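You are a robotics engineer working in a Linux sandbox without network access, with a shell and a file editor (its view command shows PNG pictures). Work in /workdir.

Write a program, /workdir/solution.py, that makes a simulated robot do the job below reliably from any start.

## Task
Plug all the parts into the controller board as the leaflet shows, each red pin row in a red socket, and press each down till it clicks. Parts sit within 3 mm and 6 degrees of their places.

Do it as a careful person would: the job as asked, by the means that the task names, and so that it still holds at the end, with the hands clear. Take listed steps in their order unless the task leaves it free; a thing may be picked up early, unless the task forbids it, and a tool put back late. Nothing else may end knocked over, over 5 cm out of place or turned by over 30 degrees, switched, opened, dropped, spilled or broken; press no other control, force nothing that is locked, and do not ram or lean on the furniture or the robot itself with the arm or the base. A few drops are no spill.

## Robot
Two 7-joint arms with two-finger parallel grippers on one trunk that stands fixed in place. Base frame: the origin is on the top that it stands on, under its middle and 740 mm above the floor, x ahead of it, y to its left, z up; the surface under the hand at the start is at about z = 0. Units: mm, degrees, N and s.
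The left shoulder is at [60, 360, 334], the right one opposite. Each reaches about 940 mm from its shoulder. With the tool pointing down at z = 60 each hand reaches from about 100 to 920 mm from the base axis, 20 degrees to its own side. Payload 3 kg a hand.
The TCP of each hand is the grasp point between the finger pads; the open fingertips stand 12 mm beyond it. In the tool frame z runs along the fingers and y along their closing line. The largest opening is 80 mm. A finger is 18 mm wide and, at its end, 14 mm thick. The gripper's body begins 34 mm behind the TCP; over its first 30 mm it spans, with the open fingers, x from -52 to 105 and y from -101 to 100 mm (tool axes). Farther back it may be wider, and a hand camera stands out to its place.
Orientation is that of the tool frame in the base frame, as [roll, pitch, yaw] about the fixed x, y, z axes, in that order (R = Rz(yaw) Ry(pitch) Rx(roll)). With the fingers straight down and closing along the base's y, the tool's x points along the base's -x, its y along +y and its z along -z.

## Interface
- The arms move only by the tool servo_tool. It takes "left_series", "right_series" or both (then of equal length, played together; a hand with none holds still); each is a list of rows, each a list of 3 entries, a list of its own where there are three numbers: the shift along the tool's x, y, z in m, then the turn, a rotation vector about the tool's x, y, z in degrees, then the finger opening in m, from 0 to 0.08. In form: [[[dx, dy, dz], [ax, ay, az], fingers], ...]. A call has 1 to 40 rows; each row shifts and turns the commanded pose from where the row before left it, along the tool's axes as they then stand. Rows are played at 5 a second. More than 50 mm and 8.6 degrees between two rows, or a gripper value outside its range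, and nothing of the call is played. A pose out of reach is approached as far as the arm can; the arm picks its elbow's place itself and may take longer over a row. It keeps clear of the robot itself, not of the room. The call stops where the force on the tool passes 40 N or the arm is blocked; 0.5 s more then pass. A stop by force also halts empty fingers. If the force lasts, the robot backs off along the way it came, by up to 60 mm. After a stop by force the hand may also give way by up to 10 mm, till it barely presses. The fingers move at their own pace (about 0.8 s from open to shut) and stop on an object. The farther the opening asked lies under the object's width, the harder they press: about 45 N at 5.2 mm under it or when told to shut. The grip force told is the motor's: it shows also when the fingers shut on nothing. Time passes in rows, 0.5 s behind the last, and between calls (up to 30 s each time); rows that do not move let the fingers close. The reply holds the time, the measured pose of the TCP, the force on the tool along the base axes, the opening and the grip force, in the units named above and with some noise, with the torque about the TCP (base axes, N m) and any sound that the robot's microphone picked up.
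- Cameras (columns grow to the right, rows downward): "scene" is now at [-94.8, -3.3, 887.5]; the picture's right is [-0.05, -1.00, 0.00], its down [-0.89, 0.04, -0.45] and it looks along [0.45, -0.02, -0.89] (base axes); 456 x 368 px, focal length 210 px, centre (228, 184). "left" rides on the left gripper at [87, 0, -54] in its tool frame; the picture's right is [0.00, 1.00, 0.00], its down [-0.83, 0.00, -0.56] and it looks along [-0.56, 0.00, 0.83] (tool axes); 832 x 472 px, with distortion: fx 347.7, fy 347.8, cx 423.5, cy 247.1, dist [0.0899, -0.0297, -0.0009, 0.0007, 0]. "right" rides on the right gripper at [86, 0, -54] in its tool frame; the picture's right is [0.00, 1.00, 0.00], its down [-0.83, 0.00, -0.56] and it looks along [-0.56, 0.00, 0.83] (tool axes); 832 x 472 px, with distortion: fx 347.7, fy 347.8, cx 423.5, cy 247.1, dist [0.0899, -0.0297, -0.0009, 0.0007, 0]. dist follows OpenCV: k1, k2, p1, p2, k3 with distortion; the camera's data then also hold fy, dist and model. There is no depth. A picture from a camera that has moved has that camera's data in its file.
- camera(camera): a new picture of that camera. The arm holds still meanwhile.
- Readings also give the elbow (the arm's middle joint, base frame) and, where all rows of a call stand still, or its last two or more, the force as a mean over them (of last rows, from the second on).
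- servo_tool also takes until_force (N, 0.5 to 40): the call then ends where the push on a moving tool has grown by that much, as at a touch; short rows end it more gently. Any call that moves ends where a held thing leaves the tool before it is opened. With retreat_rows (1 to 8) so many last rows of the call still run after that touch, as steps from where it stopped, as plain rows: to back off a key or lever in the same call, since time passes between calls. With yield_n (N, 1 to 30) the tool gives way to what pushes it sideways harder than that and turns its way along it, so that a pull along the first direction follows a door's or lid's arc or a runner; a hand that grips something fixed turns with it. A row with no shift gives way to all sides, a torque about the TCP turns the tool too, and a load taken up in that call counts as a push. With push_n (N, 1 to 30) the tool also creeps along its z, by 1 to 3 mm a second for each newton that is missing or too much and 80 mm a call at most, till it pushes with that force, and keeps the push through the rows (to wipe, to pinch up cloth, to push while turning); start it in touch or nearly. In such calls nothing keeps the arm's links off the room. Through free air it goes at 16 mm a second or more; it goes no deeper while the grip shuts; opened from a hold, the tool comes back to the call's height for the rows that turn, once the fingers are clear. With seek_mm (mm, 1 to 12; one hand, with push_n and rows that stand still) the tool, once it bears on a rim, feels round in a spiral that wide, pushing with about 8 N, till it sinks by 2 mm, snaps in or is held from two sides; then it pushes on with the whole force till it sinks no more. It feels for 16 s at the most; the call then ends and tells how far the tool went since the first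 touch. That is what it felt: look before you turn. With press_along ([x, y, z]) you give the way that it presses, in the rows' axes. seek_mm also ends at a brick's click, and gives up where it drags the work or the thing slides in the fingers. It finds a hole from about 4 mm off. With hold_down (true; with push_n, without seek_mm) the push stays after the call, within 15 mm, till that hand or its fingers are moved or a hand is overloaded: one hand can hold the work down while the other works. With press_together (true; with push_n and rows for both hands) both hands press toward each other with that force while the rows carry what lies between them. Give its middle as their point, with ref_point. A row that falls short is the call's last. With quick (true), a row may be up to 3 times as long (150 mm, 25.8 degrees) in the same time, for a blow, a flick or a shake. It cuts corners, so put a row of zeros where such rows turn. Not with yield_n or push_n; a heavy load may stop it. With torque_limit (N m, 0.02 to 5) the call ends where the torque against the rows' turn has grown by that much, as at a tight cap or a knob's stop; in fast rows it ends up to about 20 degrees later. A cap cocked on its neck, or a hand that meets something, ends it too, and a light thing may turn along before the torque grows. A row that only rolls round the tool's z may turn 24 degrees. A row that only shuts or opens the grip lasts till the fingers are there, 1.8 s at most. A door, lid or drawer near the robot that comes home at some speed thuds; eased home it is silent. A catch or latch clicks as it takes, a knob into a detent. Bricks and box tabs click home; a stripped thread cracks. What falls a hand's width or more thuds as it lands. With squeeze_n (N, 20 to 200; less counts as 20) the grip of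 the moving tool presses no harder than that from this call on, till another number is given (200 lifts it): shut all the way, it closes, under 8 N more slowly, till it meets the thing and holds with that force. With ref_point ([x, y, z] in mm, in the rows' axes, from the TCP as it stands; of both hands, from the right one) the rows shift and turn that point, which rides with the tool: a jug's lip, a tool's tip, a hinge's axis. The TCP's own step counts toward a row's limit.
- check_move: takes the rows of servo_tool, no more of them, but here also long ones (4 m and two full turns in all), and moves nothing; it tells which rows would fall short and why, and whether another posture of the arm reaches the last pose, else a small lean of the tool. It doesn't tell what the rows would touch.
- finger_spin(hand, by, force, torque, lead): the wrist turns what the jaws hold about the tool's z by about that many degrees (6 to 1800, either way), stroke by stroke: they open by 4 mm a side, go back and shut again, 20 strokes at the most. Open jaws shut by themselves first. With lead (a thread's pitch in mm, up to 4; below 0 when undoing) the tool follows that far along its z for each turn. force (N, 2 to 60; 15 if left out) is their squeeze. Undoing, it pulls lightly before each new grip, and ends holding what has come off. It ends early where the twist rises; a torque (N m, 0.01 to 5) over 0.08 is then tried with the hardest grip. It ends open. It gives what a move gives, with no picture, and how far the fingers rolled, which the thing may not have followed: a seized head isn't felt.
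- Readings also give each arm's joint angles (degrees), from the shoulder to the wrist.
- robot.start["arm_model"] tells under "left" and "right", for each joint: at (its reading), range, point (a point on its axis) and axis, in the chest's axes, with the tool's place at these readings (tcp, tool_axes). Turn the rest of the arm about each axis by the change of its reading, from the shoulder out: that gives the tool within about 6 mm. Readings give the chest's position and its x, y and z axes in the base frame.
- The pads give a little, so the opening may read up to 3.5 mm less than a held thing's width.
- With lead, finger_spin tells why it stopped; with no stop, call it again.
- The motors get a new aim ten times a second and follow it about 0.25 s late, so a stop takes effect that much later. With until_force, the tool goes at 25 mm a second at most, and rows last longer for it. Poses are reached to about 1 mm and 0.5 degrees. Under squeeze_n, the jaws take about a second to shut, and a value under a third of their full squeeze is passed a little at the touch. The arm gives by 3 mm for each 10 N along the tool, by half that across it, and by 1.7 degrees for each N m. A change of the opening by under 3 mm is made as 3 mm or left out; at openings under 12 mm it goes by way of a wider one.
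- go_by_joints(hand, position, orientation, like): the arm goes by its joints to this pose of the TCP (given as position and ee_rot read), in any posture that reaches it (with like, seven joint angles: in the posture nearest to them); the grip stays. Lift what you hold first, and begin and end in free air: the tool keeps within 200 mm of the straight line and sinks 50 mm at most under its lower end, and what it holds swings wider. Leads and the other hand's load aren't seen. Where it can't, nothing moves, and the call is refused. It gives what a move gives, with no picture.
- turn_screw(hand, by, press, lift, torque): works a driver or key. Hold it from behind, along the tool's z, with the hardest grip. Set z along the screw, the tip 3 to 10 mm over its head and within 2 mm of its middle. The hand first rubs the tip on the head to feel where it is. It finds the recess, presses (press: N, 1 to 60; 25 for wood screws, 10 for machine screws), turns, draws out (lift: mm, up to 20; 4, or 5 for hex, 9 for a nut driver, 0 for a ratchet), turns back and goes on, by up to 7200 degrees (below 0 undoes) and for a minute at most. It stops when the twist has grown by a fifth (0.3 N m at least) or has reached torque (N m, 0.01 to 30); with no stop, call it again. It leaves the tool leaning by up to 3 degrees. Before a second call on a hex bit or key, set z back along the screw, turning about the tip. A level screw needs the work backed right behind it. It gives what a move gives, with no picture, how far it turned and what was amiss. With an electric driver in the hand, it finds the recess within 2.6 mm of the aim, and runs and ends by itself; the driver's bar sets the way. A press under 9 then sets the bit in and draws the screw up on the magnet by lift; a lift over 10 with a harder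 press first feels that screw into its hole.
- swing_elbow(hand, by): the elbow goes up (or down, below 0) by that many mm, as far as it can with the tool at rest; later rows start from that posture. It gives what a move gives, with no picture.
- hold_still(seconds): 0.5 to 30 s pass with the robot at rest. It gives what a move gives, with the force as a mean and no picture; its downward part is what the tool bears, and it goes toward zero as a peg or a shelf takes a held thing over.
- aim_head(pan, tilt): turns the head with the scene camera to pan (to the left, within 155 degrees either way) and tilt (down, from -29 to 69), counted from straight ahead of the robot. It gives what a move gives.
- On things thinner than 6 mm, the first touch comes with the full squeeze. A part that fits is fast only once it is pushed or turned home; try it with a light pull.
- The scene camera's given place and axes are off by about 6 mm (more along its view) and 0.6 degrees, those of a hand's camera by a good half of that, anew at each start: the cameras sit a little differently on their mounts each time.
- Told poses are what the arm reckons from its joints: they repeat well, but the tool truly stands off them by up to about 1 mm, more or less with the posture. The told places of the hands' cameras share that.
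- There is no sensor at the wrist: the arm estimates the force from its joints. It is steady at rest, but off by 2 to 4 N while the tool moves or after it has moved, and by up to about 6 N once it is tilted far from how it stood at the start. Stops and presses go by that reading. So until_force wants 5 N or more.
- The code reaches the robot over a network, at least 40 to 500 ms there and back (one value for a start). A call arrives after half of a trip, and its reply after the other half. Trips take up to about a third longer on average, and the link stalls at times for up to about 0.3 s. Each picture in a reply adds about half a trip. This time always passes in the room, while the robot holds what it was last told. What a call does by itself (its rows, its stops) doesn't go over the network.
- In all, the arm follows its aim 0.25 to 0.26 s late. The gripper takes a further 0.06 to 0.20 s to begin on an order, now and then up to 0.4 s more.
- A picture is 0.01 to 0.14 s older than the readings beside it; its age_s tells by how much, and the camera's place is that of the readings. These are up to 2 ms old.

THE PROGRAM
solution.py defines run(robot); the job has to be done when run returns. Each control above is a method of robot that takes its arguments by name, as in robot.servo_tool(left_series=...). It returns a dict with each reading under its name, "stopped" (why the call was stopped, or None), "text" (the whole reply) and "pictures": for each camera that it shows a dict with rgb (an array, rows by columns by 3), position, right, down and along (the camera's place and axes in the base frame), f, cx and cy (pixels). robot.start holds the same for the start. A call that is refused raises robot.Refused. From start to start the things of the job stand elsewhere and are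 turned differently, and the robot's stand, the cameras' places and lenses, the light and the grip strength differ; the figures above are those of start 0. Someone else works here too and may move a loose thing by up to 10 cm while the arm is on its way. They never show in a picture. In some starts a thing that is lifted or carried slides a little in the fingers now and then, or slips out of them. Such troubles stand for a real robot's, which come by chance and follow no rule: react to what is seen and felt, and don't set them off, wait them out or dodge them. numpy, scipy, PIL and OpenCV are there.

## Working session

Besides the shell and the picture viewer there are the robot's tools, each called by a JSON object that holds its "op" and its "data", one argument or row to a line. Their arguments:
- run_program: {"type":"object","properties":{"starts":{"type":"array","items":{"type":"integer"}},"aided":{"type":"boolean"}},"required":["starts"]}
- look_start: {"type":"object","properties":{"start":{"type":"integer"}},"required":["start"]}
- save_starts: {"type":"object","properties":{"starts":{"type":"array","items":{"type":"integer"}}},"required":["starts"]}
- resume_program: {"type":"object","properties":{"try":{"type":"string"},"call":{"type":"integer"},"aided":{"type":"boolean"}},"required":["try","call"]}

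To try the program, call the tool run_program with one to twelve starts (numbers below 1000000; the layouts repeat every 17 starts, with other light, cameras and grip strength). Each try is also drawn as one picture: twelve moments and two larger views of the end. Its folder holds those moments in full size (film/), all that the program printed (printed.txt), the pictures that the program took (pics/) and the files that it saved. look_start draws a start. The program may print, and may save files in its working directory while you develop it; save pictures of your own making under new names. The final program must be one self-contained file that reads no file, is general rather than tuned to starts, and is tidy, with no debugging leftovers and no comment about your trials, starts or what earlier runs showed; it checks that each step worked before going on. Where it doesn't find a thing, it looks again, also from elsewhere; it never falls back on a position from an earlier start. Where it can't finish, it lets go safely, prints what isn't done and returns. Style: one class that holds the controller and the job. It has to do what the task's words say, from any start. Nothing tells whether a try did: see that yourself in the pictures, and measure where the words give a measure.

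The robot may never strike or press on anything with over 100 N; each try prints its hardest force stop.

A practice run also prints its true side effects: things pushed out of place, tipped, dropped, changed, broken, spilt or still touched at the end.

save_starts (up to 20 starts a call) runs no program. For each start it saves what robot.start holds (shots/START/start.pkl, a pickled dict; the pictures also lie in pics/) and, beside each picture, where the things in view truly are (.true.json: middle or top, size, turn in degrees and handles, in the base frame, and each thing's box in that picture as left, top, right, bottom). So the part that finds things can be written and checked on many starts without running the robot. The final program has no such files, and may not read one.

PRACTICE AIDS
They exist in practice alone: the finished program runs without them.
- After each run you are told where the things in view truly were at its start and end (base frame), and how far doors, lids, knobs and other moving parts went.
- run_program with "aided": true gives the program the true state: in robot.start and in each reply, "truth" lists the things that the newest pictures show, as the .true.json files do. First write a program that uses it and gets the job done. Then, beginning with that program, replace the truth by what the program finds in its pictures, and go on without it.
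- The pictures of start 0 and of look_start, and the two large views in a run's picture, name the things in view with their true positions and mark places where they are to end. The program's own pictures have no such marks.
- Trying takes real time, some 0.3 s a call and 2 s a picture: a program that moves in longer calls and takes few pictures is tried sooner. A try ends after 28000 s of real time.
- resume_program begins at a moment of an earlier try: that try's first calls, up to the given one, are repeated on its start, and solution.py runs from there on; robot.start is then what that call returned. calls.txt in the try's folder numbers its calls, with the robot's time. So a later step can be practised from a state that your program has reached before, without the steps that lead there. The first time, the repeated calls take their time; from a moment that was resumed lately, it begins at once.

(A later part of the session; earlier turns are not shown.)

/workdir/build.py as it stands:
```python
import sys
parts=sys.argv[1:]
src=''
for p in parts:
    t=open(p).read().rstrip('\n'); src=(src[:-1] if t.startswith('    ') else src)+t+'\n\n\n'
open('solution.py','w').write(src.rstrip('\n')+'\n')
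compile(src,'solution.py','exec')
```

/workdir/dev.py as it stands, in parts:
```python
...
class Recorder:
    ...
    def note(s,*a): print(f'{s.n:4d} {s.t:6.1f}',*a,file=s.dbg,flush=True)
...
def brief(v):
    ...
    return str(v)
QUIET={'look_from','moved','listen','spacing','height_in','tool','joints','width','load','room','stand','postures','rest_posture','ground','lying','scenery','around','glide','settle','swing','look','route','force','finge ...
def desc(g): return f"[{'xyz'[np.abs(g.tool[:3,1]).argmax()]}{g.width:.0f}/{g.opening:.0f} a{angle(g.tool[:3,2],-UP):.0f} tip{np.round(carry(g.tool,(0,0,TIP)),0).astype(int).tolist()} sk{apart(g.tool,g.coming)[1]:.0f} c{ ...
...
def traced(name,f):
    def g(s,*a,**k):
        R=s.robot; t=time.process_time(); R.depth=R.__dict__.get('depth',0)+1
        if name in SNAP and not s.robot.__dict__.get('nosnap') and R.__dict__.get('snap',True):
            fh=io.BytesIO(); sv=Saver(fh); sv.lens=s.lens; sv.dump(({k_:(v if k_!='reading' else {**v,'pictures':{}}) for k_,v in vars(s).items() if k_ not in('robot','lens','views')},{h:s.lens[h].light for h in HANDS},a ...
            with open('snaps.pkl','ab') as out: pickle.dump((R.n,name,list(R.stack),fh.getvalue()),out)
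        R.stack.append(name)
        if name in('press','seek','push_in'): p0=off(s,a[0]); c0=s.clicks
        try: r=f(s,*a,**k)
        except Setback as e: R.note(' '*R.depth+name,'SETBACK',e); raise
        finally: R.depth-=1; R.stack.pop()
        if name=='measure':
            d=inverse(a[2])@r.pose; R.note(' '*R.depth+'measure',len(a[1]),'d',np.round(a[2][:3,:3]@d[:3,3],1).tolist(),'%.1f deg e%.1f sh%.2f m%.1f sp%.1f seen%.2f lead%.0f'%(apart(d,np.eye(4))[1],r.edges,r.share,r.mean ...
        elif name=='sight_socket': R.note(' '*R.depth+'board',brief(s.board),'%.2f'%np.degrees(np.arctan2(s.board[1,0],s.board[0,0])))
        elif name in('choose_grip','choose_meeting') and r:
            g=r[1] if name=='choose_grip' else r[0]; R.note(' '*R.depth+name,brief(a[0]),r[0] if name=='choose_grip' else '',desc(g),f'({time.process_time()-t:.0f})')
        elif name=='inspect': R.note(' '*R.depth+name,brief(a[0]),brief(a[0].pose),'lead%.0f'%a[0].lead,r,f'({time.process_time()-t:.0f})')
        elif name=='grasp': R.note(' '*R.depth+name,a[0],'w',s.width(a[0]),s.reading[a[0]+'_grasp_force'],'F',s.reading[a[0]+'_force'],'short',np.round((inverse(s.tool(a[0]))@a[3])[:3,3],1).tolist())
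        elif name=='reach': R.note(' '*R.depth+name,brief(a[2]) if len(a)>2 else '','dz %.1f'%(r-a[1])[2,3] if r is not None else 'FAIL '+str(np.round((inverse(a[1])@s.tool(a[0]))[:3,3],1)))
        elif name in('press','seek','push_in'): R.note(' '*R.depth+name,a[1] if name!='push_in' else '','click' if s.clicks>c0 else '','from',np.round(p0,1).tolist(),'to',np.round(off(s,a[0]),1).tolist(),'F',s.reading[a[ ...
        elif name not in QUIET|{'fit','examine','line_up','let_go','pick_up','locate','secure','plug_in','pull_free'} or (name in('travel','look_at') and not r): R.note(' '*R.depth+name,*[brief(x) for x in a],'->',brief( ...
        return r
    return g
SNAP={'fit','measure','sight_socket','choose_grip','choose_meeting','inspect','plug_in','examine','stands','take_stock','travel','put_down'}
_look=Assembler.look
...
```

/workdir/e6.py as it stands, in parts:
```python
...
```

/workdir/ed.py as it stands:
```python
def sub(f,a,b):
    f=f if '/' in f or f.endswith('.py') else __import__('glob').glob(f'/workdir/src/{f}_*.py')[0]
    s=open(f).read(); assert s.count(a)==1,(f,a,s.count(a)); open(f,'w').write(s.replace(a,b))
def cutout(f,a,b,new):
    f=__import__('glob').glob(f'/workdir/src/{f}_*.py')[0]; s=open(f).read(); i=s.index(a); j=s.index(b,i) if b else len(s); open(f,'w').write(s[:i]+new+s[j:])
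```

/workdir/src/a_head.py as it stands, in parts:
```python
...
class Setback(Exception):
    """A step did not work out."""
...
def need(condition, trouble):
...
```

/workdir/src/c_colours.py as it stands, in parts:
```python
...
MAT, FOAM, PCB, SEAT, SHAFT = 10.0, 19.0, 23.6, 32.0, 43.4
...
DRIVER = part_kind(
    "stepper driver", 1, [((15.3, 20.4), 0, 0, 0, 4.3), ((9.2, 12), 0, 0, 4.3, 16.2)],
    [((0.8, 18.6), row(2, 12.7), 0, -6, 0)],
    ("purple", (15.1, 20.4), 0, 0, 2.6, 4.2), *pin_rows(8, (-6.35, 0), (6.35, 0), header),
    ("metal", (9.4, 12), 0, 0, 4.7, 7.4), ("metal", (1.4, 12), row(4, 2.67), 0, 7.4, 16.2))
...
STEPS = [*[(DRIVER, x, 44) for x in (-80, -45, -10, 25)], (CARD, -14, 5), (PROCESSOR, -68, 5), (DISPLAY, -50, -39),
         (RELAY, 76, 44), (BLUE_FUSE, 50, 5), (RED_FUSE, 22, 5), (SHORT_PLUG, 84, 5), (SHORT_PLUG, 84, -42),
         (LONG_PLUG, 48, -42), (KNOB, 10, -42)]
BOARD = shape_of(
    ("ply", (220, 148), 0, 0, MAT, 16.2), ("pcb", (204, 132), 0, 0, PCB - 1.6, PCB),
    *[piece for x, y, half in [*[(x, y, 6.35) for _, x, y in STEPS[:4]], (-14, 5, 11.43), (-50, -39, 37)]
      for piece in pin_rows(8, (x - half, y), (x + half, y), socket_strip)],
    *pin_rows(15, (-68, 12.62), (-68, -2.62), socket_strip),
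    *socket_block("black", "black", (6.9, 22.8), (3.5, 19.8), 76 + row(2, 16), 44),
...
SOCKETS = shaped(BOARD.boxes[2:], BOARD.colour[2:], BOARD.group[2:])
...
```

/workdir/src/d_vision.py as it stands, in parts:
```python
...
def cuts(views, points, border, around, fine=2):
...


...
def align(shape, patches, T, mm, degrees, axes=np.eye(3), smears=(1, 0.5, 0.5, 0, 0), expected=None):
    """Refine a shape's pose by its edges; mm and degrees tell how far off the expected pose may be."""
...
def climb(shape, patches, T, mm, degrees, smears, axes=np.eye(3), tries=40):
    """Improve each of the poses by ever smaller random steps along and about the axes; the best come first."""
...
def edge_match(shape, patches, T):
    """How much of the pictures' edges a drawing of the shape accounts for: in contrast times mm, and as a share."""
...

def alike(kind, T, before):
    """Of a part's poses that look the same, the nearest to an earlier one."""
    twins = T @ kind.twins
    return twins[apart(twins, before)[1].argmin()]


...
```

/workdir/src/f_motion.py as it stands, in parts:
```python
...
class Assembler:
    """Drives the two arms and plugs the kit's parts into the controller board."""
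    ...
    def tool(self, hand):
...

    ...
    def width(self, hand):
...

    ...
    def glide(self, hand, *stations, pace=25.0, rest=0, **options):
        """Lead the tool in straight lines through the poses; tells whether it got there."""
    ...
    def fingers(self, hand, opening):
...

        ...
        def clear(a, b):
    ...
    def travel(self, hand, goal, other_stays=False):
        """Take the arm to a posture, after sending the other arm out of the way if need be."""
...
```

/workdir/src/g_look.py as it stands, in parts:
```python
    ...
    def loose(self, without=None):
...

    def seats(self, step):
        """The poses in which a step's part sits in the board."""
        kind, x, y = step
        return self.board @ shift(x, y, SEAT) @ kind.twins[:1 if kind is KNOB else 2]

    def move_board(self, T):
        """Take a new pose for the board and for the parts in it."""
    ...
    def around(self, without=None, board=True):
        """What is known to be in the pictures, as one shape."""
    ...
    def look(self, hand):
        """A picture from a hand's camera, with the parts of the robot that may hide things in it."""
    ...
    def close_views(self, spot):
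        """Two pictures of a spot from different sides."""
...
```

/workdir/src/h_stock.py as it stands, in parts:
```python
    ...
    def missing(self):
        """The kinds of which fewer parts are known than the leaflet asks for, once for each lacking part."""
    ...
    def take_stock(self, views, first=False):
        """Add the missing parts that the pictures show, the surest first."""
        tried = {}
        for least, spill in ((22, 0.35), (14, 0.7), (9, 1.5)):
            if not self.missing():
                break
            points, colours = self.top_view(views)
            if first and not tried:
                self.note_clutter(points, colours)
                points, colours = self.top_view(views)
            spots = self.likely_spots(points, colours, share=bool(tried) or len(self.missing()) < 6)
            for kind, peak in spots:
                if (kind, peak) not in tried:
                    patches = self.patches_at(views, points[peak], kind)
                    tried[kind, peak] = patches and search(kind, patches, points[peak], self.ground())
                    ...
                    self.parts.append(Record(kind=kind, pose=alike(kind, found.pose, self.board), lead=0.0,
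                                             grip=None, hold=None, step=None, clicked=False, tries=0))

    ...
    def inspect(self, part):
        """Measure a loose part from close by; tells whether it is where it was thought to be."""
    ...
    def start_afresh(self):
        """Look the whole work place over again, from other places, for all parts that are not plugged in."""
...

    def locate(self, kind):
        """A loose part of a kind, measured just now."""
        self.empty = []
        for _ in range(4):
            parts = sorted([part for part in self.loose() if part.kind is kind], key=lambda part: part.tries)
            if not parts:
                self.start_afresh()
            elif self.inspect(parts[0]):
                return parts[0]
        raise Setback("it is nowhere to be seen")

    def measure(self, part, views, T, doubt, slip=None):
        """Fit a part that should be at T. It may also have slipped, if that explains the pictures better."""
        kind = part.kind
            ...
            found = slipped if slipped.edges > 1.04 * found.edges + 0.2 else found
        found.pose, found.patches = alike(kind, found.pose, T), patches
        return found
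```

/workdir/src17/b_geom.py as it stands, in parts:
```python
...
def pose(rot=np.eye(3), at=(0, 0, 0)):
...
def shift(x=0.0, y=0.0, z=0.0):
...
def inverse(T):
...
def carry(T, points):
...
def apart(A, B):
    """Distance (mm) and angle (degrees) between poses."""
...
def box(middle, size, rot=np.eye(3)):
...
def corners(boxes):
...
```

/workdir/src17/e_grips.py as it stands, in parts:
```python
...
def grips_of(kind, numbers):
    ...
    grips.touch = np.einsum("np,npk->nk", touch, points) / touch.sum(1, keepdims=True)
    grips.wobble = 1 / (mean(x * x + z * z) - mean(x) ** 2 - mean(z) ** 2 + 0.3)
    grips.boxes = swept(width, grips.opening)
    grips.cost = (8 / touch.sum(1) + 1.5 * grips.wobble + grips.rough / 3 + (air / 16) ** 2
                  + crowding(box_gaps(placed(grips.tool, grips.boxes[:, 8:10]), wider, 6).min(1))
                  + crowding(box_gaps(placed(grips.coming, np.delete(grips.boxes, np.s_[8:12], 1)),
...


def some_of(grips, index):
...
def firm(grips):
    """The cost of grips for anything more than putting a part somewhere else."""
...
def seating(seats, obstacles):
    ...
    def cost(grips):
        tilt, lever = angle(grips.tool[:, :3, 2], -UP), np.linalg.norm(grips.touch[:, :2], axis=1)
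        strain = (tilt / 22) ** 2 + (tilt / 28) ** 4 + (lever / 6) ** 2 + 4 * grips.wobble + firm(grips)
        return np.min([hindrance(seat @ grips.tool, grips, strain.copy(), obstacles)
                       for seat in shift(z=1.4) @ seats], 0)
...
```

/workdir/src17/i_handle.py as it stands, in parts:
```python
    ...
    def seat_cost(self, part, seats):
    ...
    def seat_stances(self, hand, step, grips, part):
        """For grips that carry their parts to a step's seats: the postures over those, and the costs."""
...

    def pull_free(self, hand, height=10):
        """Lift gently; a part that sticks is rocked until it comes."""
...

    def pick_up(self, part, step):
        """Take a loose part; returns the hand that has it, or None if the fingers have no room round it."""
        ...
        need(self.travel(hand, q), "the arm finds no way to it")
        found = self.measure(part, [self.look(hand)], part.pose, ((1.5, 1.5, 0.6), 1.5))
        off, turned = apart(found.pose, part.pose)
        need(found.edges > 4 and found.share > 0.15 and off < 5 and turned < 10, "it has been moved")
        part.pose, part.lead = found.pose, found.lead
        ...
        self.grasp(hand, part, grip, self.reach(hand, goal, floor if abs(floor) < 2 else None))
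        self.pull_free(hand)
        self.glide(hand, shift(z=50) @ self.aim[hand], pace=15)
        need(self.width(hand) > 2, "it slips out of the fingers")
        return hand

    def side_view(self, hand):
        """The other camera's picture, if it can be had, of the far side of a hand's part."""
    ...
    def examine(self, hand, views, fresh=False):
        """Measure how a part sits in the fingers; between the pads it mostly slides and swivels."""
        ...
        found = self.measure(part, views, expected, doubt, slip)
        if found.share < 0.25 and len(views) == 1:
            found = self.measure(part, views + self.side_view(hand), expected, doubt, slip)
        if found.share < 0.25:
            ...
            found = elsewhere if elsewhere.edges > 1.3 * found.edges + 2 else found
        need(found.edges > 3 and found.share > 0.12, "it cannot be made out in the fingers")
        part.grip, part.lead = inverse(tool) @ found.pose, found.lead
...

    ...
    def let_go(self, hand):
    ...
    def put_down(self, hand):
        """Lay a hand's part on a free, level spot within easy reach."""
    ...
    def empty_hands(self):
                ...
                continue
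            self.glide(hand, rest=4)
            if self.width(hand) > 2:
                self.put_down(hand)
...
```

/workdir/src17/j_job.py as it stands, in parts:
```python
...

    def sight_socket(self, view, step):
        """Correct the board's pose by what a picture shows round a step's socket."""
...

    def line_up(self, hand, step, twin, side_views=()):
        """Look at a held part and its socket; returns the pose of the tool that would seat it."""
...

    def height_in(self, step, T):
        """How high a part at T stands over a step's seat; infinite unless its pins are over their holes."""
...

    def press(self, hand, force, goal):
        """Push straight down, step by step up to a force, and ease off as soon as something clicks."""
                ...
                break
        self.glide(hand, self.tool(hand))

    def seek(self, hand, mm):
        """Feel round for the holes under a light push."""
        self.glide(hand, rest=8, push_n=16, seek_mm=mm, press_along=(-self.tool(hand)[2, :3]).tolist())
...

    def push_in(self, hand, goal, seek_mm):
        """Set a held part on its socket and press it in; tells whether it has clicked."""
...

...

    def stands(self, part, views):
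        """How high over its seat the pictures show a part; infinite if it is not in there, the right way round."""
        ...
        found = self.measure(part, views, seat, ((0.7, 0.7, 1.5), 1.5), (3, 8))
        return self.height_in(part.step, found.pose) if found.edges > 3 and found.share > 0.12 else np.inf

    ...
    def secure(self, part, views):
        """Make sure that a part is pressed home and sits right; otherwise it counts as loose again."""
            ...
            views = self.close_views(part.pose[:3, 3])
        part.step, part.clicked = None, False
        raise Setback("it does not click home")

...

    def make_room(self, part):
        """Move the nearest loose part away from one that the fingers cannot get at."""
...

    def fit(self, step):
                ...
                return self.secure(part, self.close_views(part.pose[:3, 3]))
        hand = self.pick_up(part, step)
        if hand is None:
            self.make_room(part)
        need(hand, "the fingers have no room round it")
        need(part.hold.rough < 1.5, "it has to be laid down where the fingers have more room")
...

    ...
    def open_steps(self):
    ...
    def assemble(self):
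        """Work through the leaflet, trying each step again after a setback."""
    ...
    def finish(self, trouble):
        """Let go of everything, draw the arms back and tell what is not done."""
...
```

```bash
cd /workdir && PYTHONPATH=. python3 - <<'E'
from ed import *
# grips
sub('e','''    grips.wobble = 1 / (mean(x * x + z * z) - mean(x) ** 2 - mean(z) ** 2 + 0.3)
''','''    spreads = np.array([mean(z * z) - mean(z) ** 2, mean(x * x) - mean(x) ** 2]) + 0.15
    grips.wobble = 1 / spreads.sum(0)
    upset = np.radians([skew_x, skew_z]) / np.arctan2(np.sqrt(12 * spreads), width)
''')
sub('e','grips.rough / 3 + (air / 16) ** 2\n','grips.rough / 3 + (air / 16) ** 2 + 2 * (upset ** 2).sum(0)\n')
sub('e','''        strain = (tilt / 22) ** 2 + (tilt / 28) ** 4 + (lever / 6) ** 2 + 4 * grips.wobble + firm(grips)
''','''        strain = ((tilt / 22) ** 2 + (tilt / 28) ** 4 + (lever / 6) ** 2 + 4 * grips.wobble + 2 * (grips.width < 6)
                  + firm(grips))
''')
sub('d','''def alike(kind, T, before):''','''def credible(found):
    """Whether a fit rests on the part's edges, or on its colours where the picture shows hardly any."""
    return (found.edges > 3.5 and found.share > 0.13) or (found.mean > 1 and found.spill < 0.3 and found.seen > 0.5)


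def alike(kind, T, before):''')
# stock
sub('g','''    def seats(self, step):''','''    def over_board(self, T):
        return (np.abs((inverse(self.board) @ T)[:2, 3]) < BOARD.size[:2] / 2 + 5).all()

    def seats(self, step):''')
sub('h','grip=None, hold=None, step=None, clicked=False, tries=0))','grip=None, hold=None, step=None, clicked=False, pressed=False, tries=0))')
cutout('h','    def locate(self, kind):','    def measure(','''    def locate(self, kind):
        """A loose part of a kind, measured just now; one that lies on the board comes first."""
        self.empty = []
        for attempt in range(4):
            if not any(part.kind is kind for part in self.loose()) or (kind in self.missing() and not attempt):
                self.start_afresh()
            parts = sorted([part for part in self.loose() if part.kind is kind],
                           key=lambda part: part.tries - 5 * self.over_board(part.pose))
            if parts and self.inspect(parts[0]):
                return parts[0]
        raise Setback("it is nowhere to be seen")

''')
sub('h','''        found.pose, found.patches = alike(kind, found.pose, T), patches
        return found''','''        found.pose, found.patches = alike(kind, found.pose, T), patches
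        return found

    def sight_sockets(self, view, spot, lifted=None):
        """The board's pose by what a picture shows round a spot, and how well it fits. It may have been lifted."""
        patches = cuts([view], corners(box([*spot[:2], SEAT - 6], (110, 100, 12), self.board[:3, :3])), 0,
                       self.around(board=False))
        if not patches:
            return self.board, 0
        boards = [align(SOCKETS, patches, self.board, (2, 2, 0.8), (0.3, 0.3, 1), smears=(2, 1, 0.5, 0, 0))]
        if edge_match(SOCKETS, patches, boards[0])[1] < 0.45:
            moved = climb(BOARD, patches, np.array([self.board] * 3), (4, 4, 1), (0.5, 0.5, 1), (2, 1, 0.7, 0.5))[0]
            boards += [align(SOCKETS, patches, T, 5, 2, smears=(3, 2, 2, 1, 1, 0.5, 0, 0))
                       for T in (self.board, moved, lifted) if T is not None]
        shares = [edge_match(SOCKETS, patches, T)[1] - 0.05 * (T is not boards[0]) for T in boards]
        return boards[np.argmax(shares)], max(shares)''')
# handling
cutout('i','    def pull_free(','    def pick_up(','''    def pull_free(self, hand):
        """Raise a hand's part by about a pin's length, rocking it if it sticks; tells whether it has come."""
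        start = self.tool(hand)
        for rock in np.tile([[1.5, 0], [0, 1.5]], (5, 1)):
            if self.glide(hand, shift(z=7) @ start, pace=1.5, until_force=10) or self.width(hand) < 2:
                return True
            pulled = shift(z=self.tool(hand)[2, 3] + 3.5 - start[2, 3]) @ start
            self.glide(hand, pulled @ shift(*rock), pulled @ shift(*-rock), pulled, pace=1.5, rest=1)
            if self.tool(hand)[2, 3] > start[2, 3] + 6:
                return True
            self.glide(hand, self.tool(hand))
        return False

    def lift(self, hand):
        """Lift a hand's part clear. If it sticks, or if the board comes along with it, leave it where it was."""
        part, start = self.held[hand], self.tool(hand)
        free, spot = self.pull_free(hand), carry(start @ part.grip, np.zeros(3))
        if free and self.over_board(start @ part.grip):
            board, _ = self.sight_sockets(self.look(hand), spot, self.tool(hand) @ inverse(start) @ self.board)
            free = carry(board @ inverse(self.board), spot)[2] < spot[2] + 3
        if not (free and self.pull_free(hand)):
            self.glide(hand, start, pace=1.5, until_force=12)
            self.let_go(hand)
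            part.pressed = False
            raise Setback("it sticks fast")
        self.glide(hand, shift(z=45) @ self.aim[hand], pace=15)
        need(self.width(hand) > 2, "it slips out of the fingers")

''')
sub('i','''part.pose, ((1.5, 1.5, 0.6), 1.5))
        off, turned = apart(found.pose, part.pose)
        need(found.edges > 4 and found.share > 0.15 and off < 5 and turned < 10, "it has been moved")''','''part.pose, ((1.5, 1.5, 0.6), 1.5), ((3, 3, 0.8), (2, 2, 6)))
        off, turned = apart(found.pose, part.pose)
        need(credible(found) and off < 5 and turned < 10, "it has been moved")''')
sub('i','''        self.pull_free(hand)
        self.glide(hand, shift(z=50) @ self.aim[hand], pace=15)
        need(self.width(hand) > 2, "it slips out of the fingers")
        return hand''','''        self.lift(hand)
        return hand''')
sub('i','''        if found.share < 0.25 and len(views) == 1:
''','''        if len(views) == 1 and (found.share < 0.25 or apart(found.pose, expected)[0] > 1.1 + 0.4 * fresh):
''')
sub('i','need(found.edges > 3 and found.share > 0.12, "it cannot','need(credible(found), "it cannot')
cutout('j','    def sight_socket(','    def height_in(','''    def line_up(self, hand, view, step, twin):
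        """Correct the board's pose by a picture of a step's socket; returns the tool's pose that seats its part."""
        board, share = self.sight_sockets(view, self.seats(step)[0, :3, 3])
        need(share > 0.22, "the board is not where it was")
        self.move_board(board)
        return self.seats(step)[twin] @ self.held[hand].hold.tool

''')
sub('j','''                break
        self.glide(hand, self.tool(hand))

    def seek''','''                break
        eased = self.tool(hand)
        eased[:2, 3] = eased[:2, 3] if self.clicks > clicks else goal[:2, 3]
        self.glide(hand, eased)

    def seek''')
cutout('j','    def push_in(','    def stands(','''    def push_in(self, hand, step, twin, goal, seek_mm):
        """Set a held part on its socket and press it in; tells whether its pins are in the holes."""
        part, clicks, entry = self.held[hand], self.clicks, step[0].entry
        if not self.glide(hand, shift(z=40) @ goal, shift(z=entry + 5) @ goal, pace=5, until_force=9):
            return False
        goal = self.line_up(hand, self.look(hand), step, twin)
        height = lambda: self.tool(hand)[2, 3] - goal[2, 3]
        self.glide(hand, shift(z=entry + 2) @ goal, shift(z=-1) @ goal, pace=1.5, until_force=6)
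        if height() > entry + 1:
            return False
        if self.clicks == clicks:
            self.press(hand, 15, goal)
        if self.clicks == clicks and height() > entry - 2:
            self.seek(hand, seek_mm)
        if self.clicks == clicks and height() < entry - 1.5:
            self.press(hand, 35, goal)
        part.clicked = self.clicks > clicks
        if not part.clicked:
            with suppress(Setback):
                view = self.look(hand)
                self.examine(hand, [view])
                self.line_up(hand, view, step, twin)
        return part.clicked or self.height_in(step, self.tool(hand) @ part.grip) < entry - 2

    def plug_in(self, hand, step):
        """Press a held part into its socket and let go; tells whether the grip allowed that."""
        part = self.held[hand]
        for attempt in range(3):
            q, cost, strain = self.seat_stances(hand, step, some_of(part.hold, None), part)
            twin = cost.argmin()
            if strain[twin, 0] > 8.5 or np.isinf(cost[twin, 0]):
                return False
            need(self.travel(hand, q[twin, 0]), "the arm finds no way to its socket")
            view = self.look(hand)
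            self.examine(hand, [view] + (self.side_view(hand) if attempt else []))
            goal = self.line_up(hand, view, step, twin)
            strain = self.seat_cost(part, self.seats(step)[twin, None])(some_of(part.hold, None))[0]
            if strain > 11 or apart(self.tool(hand), goal)[1] > 25:
                return False
            if self.push_in(hand, step, twin, goal, 1.5 + 0.5 * attempt):
                self.let_go(hand)
                part.step, part.pose = step, self.seats(step)[twin]
                self.secure(part, [self.look(hand)])
                return True
            self.lift(hand)
        raise Setback("its pins do not find the holes")

''')
sub('j','if found.edges > 3 and found.share > 0.12 else np.inf','if credible(found) else np.inf')
sub('j','part.step, part.clicked = None, False\n','part.step, part.clicked, part.pressed = None, False, True\n')
cutout('j','    def make_room(','        hand = self.pick_up(part, step)','''    def clear_away(self, parts):
        """Move the first of some loose parts that can be had to a free spot."""
        for part in parts:
            hand = self.inspect(part) and self.pick_up(part, None)
            if hand:
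                return self.put_down(hand)

    def neighbours(self, T, reach):
        """The loose parts near a pose, the nearest first."""
        return sorted([part for part in self.loose() if apart(part.pose, T)[0] < reach],
                      key=lambda part: apart(part.pose, T)[0])

    def fit(self, step):
        """One attempt at a step of the leaflet."""
        self.clear_away([part for part in self.neighbours(self.seats(step)[0], 60)
                         if part.kind is not step[0] and self.over_board(part.pose)])
        part = self.locate(step[0])
        for place in self.open_steps():
            if place[0] is part.kind and not part.pressed and np.isfinite(self.height_in(place, part.pose)):
                part.step, part.pose = place, alike(part.kind, self.seats(place)[0], part.pose)
                return self.secure(part, self.close_views(part.pose[:3, 3]))
''')
sub('j','            self.make_room(part)\n','            self.clear_away(self.neighbours(part.pose, 90)[1:])\n')
sub('dev.py',"elif name=='sight_socket': R.note(' '*R.depth+'board',brief(s.board),'%.2f'%np.degrees(np.arctan2(s.board[1,0],s.board[0,0])))","elif name=='sight_sockets': R.note(' '*R.depth+'board'+'?'*(len(a)>2),np.round(carry(r[0]@inverse(s.board),a[1])-a[1],1).tolist(),'sh%.2f'%r[1])")
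sub('dev.py',"a[1] if name!='push_in' else '',","a[1] if name!='push_in' else r,")
sub('dev.py',"SNAP={'fit','measure','sight_socket',","SNAP={'fit','measure','sight_sockets',")
sub('dev.py',"QUIET={'look_from',","QUIET={'over_board','neighbours','likely_spots','look_from',")
sub('dev.py',"'plug_in','pull_free'}","'plug_in','pull_free','lift','clear_away','empty_hands'}")
E
sed -n '/def fit/,/def review/p' src/j_job.py; cat t6.out | tail -n +7
```

```text
    def fit(self, step):
        """One attempt at a step of the leaflet."""
        self.clear_away([part for part in self.neighbours(self.seats(step)[0], 60)
                         if part.kind is not step[0] and self.over_board(part.pose)])
        part = self.locate(step[0])
        for place in self.open_steps():
            if place[0] is part.kind and not part.pressed and np.isfinite(self.height_in(place, part.pose)):
                part.step, part.pose = place, alike(part.kind, self.seats(place)[0], part.pose)
                return self.secure(part, self.close_views(part.pose[:3, 3]))
        hand = self.pick_up(part, step)
        if hand is None:
            self.clear_away(self.neighbours(part.pose, 90)[1:])
        need(hand, "the fingers have no room round it")
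        need(part.hold.rough < 1.5, "it has to be laid down where the fingers have more room")
        self.examine(hand, [self.look(hand)], fresh=True)
        for _ in range(5):
            if self.plug_in(hand, step):
                return
            hand = self.hand_over(hand, step)
        raise Setback("no grip on it suits its socket")

    def review(self):
```

```bash
cd /workdir && PYTHONPATH=. python3 - <<'E'
from ed import *
sub('j','def push_in(self, hand, step, twin, goal, seek_mm):\n        """Set a held part on its socket and press it in; tells whether its pins are in the holes."""','def push_in(self, hand, step, twin, goal, leeway):\n        """Set a held part on its socket and press it in; tells whether its pins are in the holes."""')
sub('j','if height() > entry + 1:','if height() > entry + leeway:')
sub('j','self.seek(hand, seek_mm)','self.seek(hand, 1 + leeway / 2)')
sub('j','goal, 1.5 + 0.5 * attempt):','goal, 1 + attempt):')
sub('i','''            self.glide(hand, rest=4)
''','''            self.glide(hand, shift(z=max(100 - self.tool(hand)[2, 3], 0)) @ self.aim[hand], pace=5, rest=4,
                       until_force=10)
''')
E
cat smoke.py; sed -n 1,200p mock.py | head -120; cat t6.out | tail -n +7
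```

```text
# runs the built solution.py (as the runner loads it) on the mock; argv: layout, sim-time limit
import sys,os,runpy
from rp import *
exec(source()); exec(open('mock.py').read())
S=int(sys.argv[1]); s,V,truth=cached(S); P=pickle.load(open(f'cache/{S}_parts.pkl','rb')); KN={k.name:k for k in KINDS}
D=pickle.load(open(f'cache/{S}.pkl','rb')); st=Replay(D['run']).start; s.board=s.mat=upright(shift(z=-s.mat[2,3])@s.mat)
m=Mock(st,s.mat,s.leaflet,[(KN[n],grounded(KN[n],T,s.ground())) for n,T in P['parts']],seed=S)
G=runpy.run_path('solution.py'); os.makedirs(f'mock/{S}',exist_ok=True); os.chdir(f'mock/{S}'); os.system('rm -f snap_*')
G['run'].__globals__.update(G)
if len(sys.argv)>2: G['run'].__globals__['LIMIT']=float(sys.argv[2])
G['run'](m); print(S,m.log)
# kinematic stand-in for the robot, with pictures drawn from the box models; exec'd after the solution source
import pickle
class Mock:
    class Refused(Exception): pass
    def __init__(s,start,mat,leaflet,parts,seed=0,err=1.0):
        s.rnd=np.random.default_rng(seed); s.mat=mat; s.board=mat@twist([*s.rnd.normal(0,.5,2),0,0,0,s.rnd.normal(0,.004)]); s.leaflet=leaflet
        s.parts=[Record(kind=k,pose=T,by={},seated=False,foam=T[2,2]>.98 and T[2,3]>17) for k,T in parts]; s.base=start; s.time=0; s.log=[]
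        s.arm={h:read_arm(start,h) for h in HANDS}; s.q={h:np.array(start[h+'_joint angles'],float) for h in HANDS}
        s.deep={h:0. for h in HANDS}; s.T={h:arm_shape(s.arm[h],s.q[h][None])[0][0] for h in HANDS}; s.w={h:80. for h in HANDS}; s.ask=dict(s.w)
        s.lens={h:read_lens(start['pictures'][h]) for h in HANDS}
        s.mount={h:inverse(pose(Rotation.from_euler('xyz',start[h+'_ee_rot'],degrees=True).as_matrix(),start[h+'_position']))@told_pose(start['pictures'][h]) for h in HANDS}
        s.err={h:twist(s.rnd.normal(0,1,6)*np.repeat([2,.004],3)*err) for h in HANDS}; s.off={h:shift(*s.rnd.normal(0,.5,3)*err) for h in HANDS}
        s.start={**start,**s.reply(),'pictures':{h:s.picture(h,False) for h in HANDS}}
    def true(s,h): return s.off[h]@s.T[h]
    def reply(s,stopped=None,text=''):
        r=dict(stopped=stopped,text=text,time=s.time,pictures={})
        for h in HANDS:
            r.update({h+'_position':s.T[h][:3,3].round(1).tolist(),h+'_ee_rot':Rotation.from_matrix(s.T[h][:3,:3]).as_euler('xyz',degrees=True).round(2).tolist(),h+'_force':[0,0,3.3*s.deep[h]],h+'_width':s.w[h],h+'_joint angles':s.q[h].round(1).tolist(),h+'_grasp_force':0})
        return r
    def picture(s,h,real=True):
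        p=dict(s.base['pictures'][h]); C=s.T[h]@s.mount[h]; p.update(position=C[:3,3],right=C[:3,0],down=C[:3,1],along=C[:3,2])
        if not real: return p
        W=[(np.eye(4),TABLE),(s.mat,TRAY),(s.board,BOARD),(s.leaflet,LEAFLET),(s.mat,shape_of(('yellow',(150,100),472,180,0,50)))]+[(x.pose,x.kind.shape) for x in s.parts]
        for g in HANDS: W+=[(s.true(g),finger_pads(s.w[g])),(s.true(g),shaped(hand_boxes(s.w[g])[2:(6 if g==h else None)],COLOUR['white']))]
        W=joined(*W); v=Record(lens=s.lens[h],pose=s.true(h)@s.mount[h]@s.err[h],image=np.zeros((472,832,3),np.float32),robot=NOTHING)
        pt=patch_of(v,np.zeros(2,int),v.lens.size,1,NOTHING,2); d,f=draw(pt,W.boxes)
        shade=(0.7+0.3*np.abs(W.boxes[:,:3,2])).ravel(); col=np.repeat(PAINTS[W.colour],3,0)*shade[:,None]
        im=np.vstack([col,[.5,.5,.5]]).astype(np.float32)[f]; im=blur(cv2.resize(im,(832,472),interpolation=cv2.INTER_AREA),.7)
        p['rgb']=(np.clip(im+s.rnd.normal(0,.008,im.shape),0,1)*255).astype(np.uint8); return p
    def camera(s,camera):
        s.time+=.35; s.last=s.picture(camera); return dict(stopped=None,text='',time=s.time,pictures={camera:s.last})
    def place(s,h,T):
        s.T[h]=T
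        for p in s.parts:
            if h in p.by and len(p.by)==1: p.pose=s.true(h)@p.by[h]; p.foam=p.foam and p.pose[2,3]<FOAM+p.kind.entry*p.kind.pins+1
    def hole(s,p):
        best=(99,None)
        for k,x,y in STEPS:
            if k is p.kind:
                for S in s.board@shift(x,y,SEAT)@HALF_TURNS[:2]:
                    d=inverse(S)@p.pose; e=np.abs((carry(d,grid((-6,6),(-6,6),[-k.entry]))-grid((-6,6),(-6,6),[0]))[:,:2]).max() if k is not KNOB else np.hypot(*d[:2,3])
                    if e<best[0] and d[2,2]>.99: best=(e,S)
        return best
    def contact(s,h):
        B=placed(s.true(h),hand_boxes(s.w[h])); G=np.vstack([TABLE.boxes,placed(s.mat,TRAY.boxes),placed(s.leaflet,LEAFLET.boxes)]); BH=placed(s.board,BOARD_HULL)
        o=OTHER[h]; O=placed(s.true(o),hand_boxes(s.w[o])); others=[placed(p.pose,p.kind.hull) for p in s.parts if h not in p.by]
        for name,X in (('ground',G),('board',BH),('other hand',O),('part',np.vstack(others))):
            if box_gaps(B,X,1).min()<-.15: return name
        for p in s.parts:
            if h in p.by and len(p.by)==1:
                H=placed(p.pose,p.kind.hull); e,S=s.hole(p)
                if e<.7:
                    if (inverse(S)@p.pose)[2,3]<(1 if p.kind is KNOB else p.kind.entry-2.5): return 'in socket'
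                elif box_gaps(H,BH,1).min()<-.15: return 'held on board'
                if box_gaps(H[:p.kind.solid] if p.foam else H,G,1).min()<-1.5: return 'held on ground'
                if box_gaps(H,np.vstack([O]+others),1).min()<-.5: return 'held on other'
    def grip(s,h,w):
        if abs(w-s.ask[h])<.01: return
        s.ask[h]=w; s.time+=.8; mine=[p for p in s.parts if h in p.by]
        if w>s.w[h]:
            s.w[h]=w
            for p in mine:
                del p.by[h]
                for g in p.by: p.by[g]=inverse(s.true(g))@p.pose
                if not p.by and s.hole(p)[0]>.7:
                    fall=box_gaps(placed(p.pose,p.kind.hull),np.vstack([TABLE.boxes,placed(s.mat,TRAY.boxes),placed(s.board,BOARD_HULL)]),300).min(); p.pose=shift(z=-max(fall,0))@p.pose
                    if fall>3: s.log.append(('DROP',p.kind.name,round(fall),s.time))
            return
        if mine: return
        for p in s.parts:
            L=inverse(s.true(h))@p.pose
            if np.linalg.norm(L[:3,3])>70: continue
            for it in range(2):
                o=grid(np.arange(-8.75,9,.5),[0],np.arange(-5.25,12,.5)); H=placed(L,p.kind.shape.boxes if p.kind is KNOB else p.kind.hull)
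                a=first_hit(o+[0,-s.w[h]/2-.5,0],np.array([0,1.,0]),H)[0]; b=first_hit(o+[0,s.w[h]/2+.5,0],np.array([0,-1.,0]),H)[0]
                if not np.isfinite(a.min()) or a.min()>s.w[h] or b.min()>s.w[h] or min(a.min(),b.min())<-1: break
                c=o[np.isfinite(a)].mean(0); lo,hi=a.min()-s.w[h]/2-.5,s.w[h]/2+.5-b.min()
                if it==0:
                    ax=L[:3,:3].T[np.abs(L[1,:3]).argmax()] if p.kind is not KNOB else unit(np.array([0,1.,0])-L[:3,2]*L[1,2]); ax=ax*np.sign(ax[1]); L=shift(*c)@twist([0,0,0,*np.cross(ax,[0,1,0])])@shift(*-c)@L
                elif hi-lo>w:
                    p.by[h]=shift(y=-(lo+hi)/2)@L; s.w[h]=hi-lo-1; p.seated=False
                    if len(p.by)==1: p.pose=s.true(h)@p.by[h]
                    return
        s.w[h]=w
    def servo_tool(s,left_series=None,right_series=None,until_force=None,push_n=None,seek_mm=None,**kw):
        h='left' if left_series else 'right'; rows=left_series or right_series; assert len(rows)<=40; s.time+=.8; stop=None; text=''
        for d,a,w in rows:
            assert np.linalg.norm(d)<=.05 and np.linalg.norm(a)<=8.6 and 0<=w<=.08
            s.time+=max(.2,np.linalg.norm(d)*40 if until_force else 0); n=int(np.linalg.norm(d)*1000/(.5 if until_force else 8))+1; T0=s.T[h]
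            dz=(T0[:3,:3]@d)[2]*1000
            if s.deep[h]>0 and dz>0:
                back=min(dz,s.deep[h]); s.deep[h]-=back; d=d-T0[2,:3]*back/1000
            elif not until_force and not push_n and -3.1<dz<-.01 and s.contact(h):
                s.deep[h]-=dz; d=[0,0,0]; a=[0,0,0]
                if s.deep[h]>4: text=s.snap(h,0) or text
            if np.any(d) or np.any(a):
                was=s.contact(h)
                for k in range(1,n+1):
                    s.place(h,T0@twist(np.r_[np.multiply(d,1000),np.radians(a)]*k/n)); c=s.contact(h)
                    if c and c!=was: stop='force: '+c; break
                path=follow(s.arm[h],s.q[h],s.T[h])
                if path is None: s.place(h,T0); s.log.append(('short',s.time)); break
                s.q[h]=path[-1]
                if stop:
                    if not until_force: s.log.append(('HIT',h,stop,s.time))
                    break
            s.grip(h,w*1000)
        if push_n: s.time+=10; text=s.snap(h,seek_mm or 0); s.deep[h]=push_n/3.3
        return s.reply(stop,text)
    def snap(s,h,seek):
        mine=[p for p in s.parts if h in p.by]
        for p in mine or [p for p in s.parts if np.linalg.norm(p.pose[:2,3]-s.T[h][:2,3])<25]:
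            e,S=s.hole(p)
            if e<.7+seek and not p.seated:
                if p.kind is KNOB: S=pose(upright(p.pose)[:3,:3],S[:3,3])
                if mine: s.deep[h]=max(0,s.deep[h]+S[2,3]-p.pose[2,3]); s.place(h,pose(s.T[h][:3,:3],s.T[h][:3,3]+S[:3,3]-p.pose[:3,3])); p.by[h]=inverse(s.true(h))@S
                p.pose=S; p.seated=True; s.log.append(('snap',p.kind.name,round(e,1),int(apart(S,s.board)[1]),round(s.time))); return 'heard: snap'
        return ''
    def go_by_joints(s,hand,position,orientation,like):
        q0=s.q[hand]; q=np.array(like); s.time+=np.abs(q-q0).max()/45+1; n=int(np.abs(q-q0).max()/3)+2; was=s.contact(hand)
44: 14 parts, clutter 39, 80s, missing []
45: 14 parts, clutter 35, 78s, missing []
```

```bash
cd /workdir && export OMP_NUM_THREADS=1 OPENBLAS_NUM_THREADS=1 && pkill -f t6.py; cat t6.out | tail -n +9; sed -i 's/(s.leaflet,LEAFLET)/(s.leaflet,shaped(LEAFLET[:1],COLOUR["white"]))/; s/LEAFLET.boxes/LEAFLET/g' mock.py && cat > e8.py <<'E'
# practice of recoveries: lets go of parts over the board, and pulls at one seated part
LIMIT,GIVEUP=2000,5
DROP=0.5
class Dev(Assembler):
    def fit(s,step):
        if s.reading['time']>LIMIT: raise TimeoutError('dev limit')
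        s.robot.note('FIT',STEPS.index(step),step[0].name)
        s.robot.count[step]=s.robot.count.get(step,0)+1
        return Assembler.fit(s,step)
    def open_steps(s): return [x for x in Assembler.open_steps(s) if s.robot.count.get(x,0)<GIVEUP]
    def push_in(s,hand,step,twin,goal,leeway):
        R=s.robot
        if step not in R.seen:
            R.seen.add(step)
            if R.rnd.random()<DROP*(.5 if step[0] is DRIVER else 1):
                d=R.rnd.normal(0,16,2); s.glide(hand,shift(*d,R.rnd.uniform(0,25))@s.aim[hand],until_force=9); R.note('DROPTEST',step[0].name,d.round())
                s.fingers(hand,min(80,s.width(hand)+12)); s.glide(hand,rest=3); s.glide(hand,shift(z=30)@s.aim[hand]); s.fingers(hand,0)
                raise Setback('dev drop')
        r=Assembler.push_in(s,hand,step,twin,goal,leeway)
        if r and step==R.pull and s.held[hand].clicked:
            R.pull=None; R.note('PULLTEST'); s.lift(hand); return False
        return r
def run(robot):
    R=Recorder(robot); R.count={}; R.seen=set(); R.rnd=np.random.default_rng(int(abs(robot.start['pictures']['left']['f']*1e4))%100000); R.pull=STEPS[R.rnd.integers(0,10)]; s=Dev(R)
    try: s.finish(s.assemble())
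    except Exception: traceback.print_exc(file=R.dbg); R.dbg.flush(); print(traceback.format_exc()[-200:])
    print(round(s.reading['time']),s.clicks,round(time.process_time()),[STEPS.index(x) for x in Assembler.open_steps(s)],list(R.count.values()))
E
python3 build.py src/[a-y]_*.py dev.py e6.py; (timeout 560 python3 smoke.py 20 1500 > /tmp/s1 2>&1 & timeout 560 python3 smoke.py 30 1500 > /tmp/s2 2>&1; wait); cut -c1-900 /tmp/s1 /tmp/s2; grep -c . mock/20/dbg.txt mock/30/dbg.txt; grep -h SETBACK mock/20/dbg.txt mock/30/dbg.txt | head -20
```

```text
All parts are plugged in.
871 14 307 [] [1, 1, 1, 1, 1, 1, 1, 1, 1, 1, 1, 1, 1, 1]
20 [('snap', 'stepper driver', np.float64(0.1), 0, 87), ('snap', 'stepper driver', np.float64(0.1), 0, 134), ('snap', 'stepper driver', np.float64(0.5), 0, 205), ('snap', 'stepper driver', np.float64(0.2), 0, 289), ('snap', 'card reader', np.float64(0.1), 0, 337), ('snap', 'processor', np.float64(0.1), 0, 389), ('snap', 'display', np.float64(0.1), 0, 439), ('snap', 'relay', np.float64(0.3), 0, 508), ('snap', 'blue fuse', np.float64(0.3), 180, 552), ('snap', 'red fuse', np.float64(0.2), 0, 594), ('snap', 'short terminal plug', np.float64(0.2), 180, 675), ('snap', 'short terminal plug', np.float64(0.4), 180, 747), ('snap', 'long terminal plug', np.float64(0.1), 0, 791), ('snap', 'knob', np.float64(0.3), 174, 843)]
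All parts are plugged in.
963 14 338 [] [1, 1, 1, 1, 1, 1, 1, 1, 1, 1, 1, 1, 1, 1]
30 [('snap', 'stepper driver', np.float64(0.5), 0, 124), ('snap', 'stepper driver', np.float64(0.2), 0, 200), ('snap', 'stepper driver', np.float64(0.2), 0, 251), ('snap', 'stepper driver', np.float64(0.4), 0, 330), ('snap', 'card reader', np.float64(0.1), 0, 377), ('snap', 'processor', np.float64(0.0), 0, 430), ('snap', 'display', np.float64(0.1), 0, 481), ('snap', 'relay', np.float64(0.1), 0, 524), ('snap', 'blue fuse', np.float64(0.1), 179, 567), ('snap', 'red fuse', np.float64(0.3), 0, 666), ('snap', 'short terminal plug', np.float64(0.5), 179, 743), ('snap', 'short terminal plug', np.float64(0.2), 179, 846), ('snap', 'long terminal plug', np.float64(0.1), 0, 892), ('snap', 'knob', np.float64(0.1), 21, 935)]
mock/20/dbg.txt:299
mock/30/dbg.txt:317
```

```bash
cd /workdir && python3 build.py src/[a-y]_*.py dev.py e8.py && rm -rf src18 && cp -r src src18
```

```text
(no output)
```

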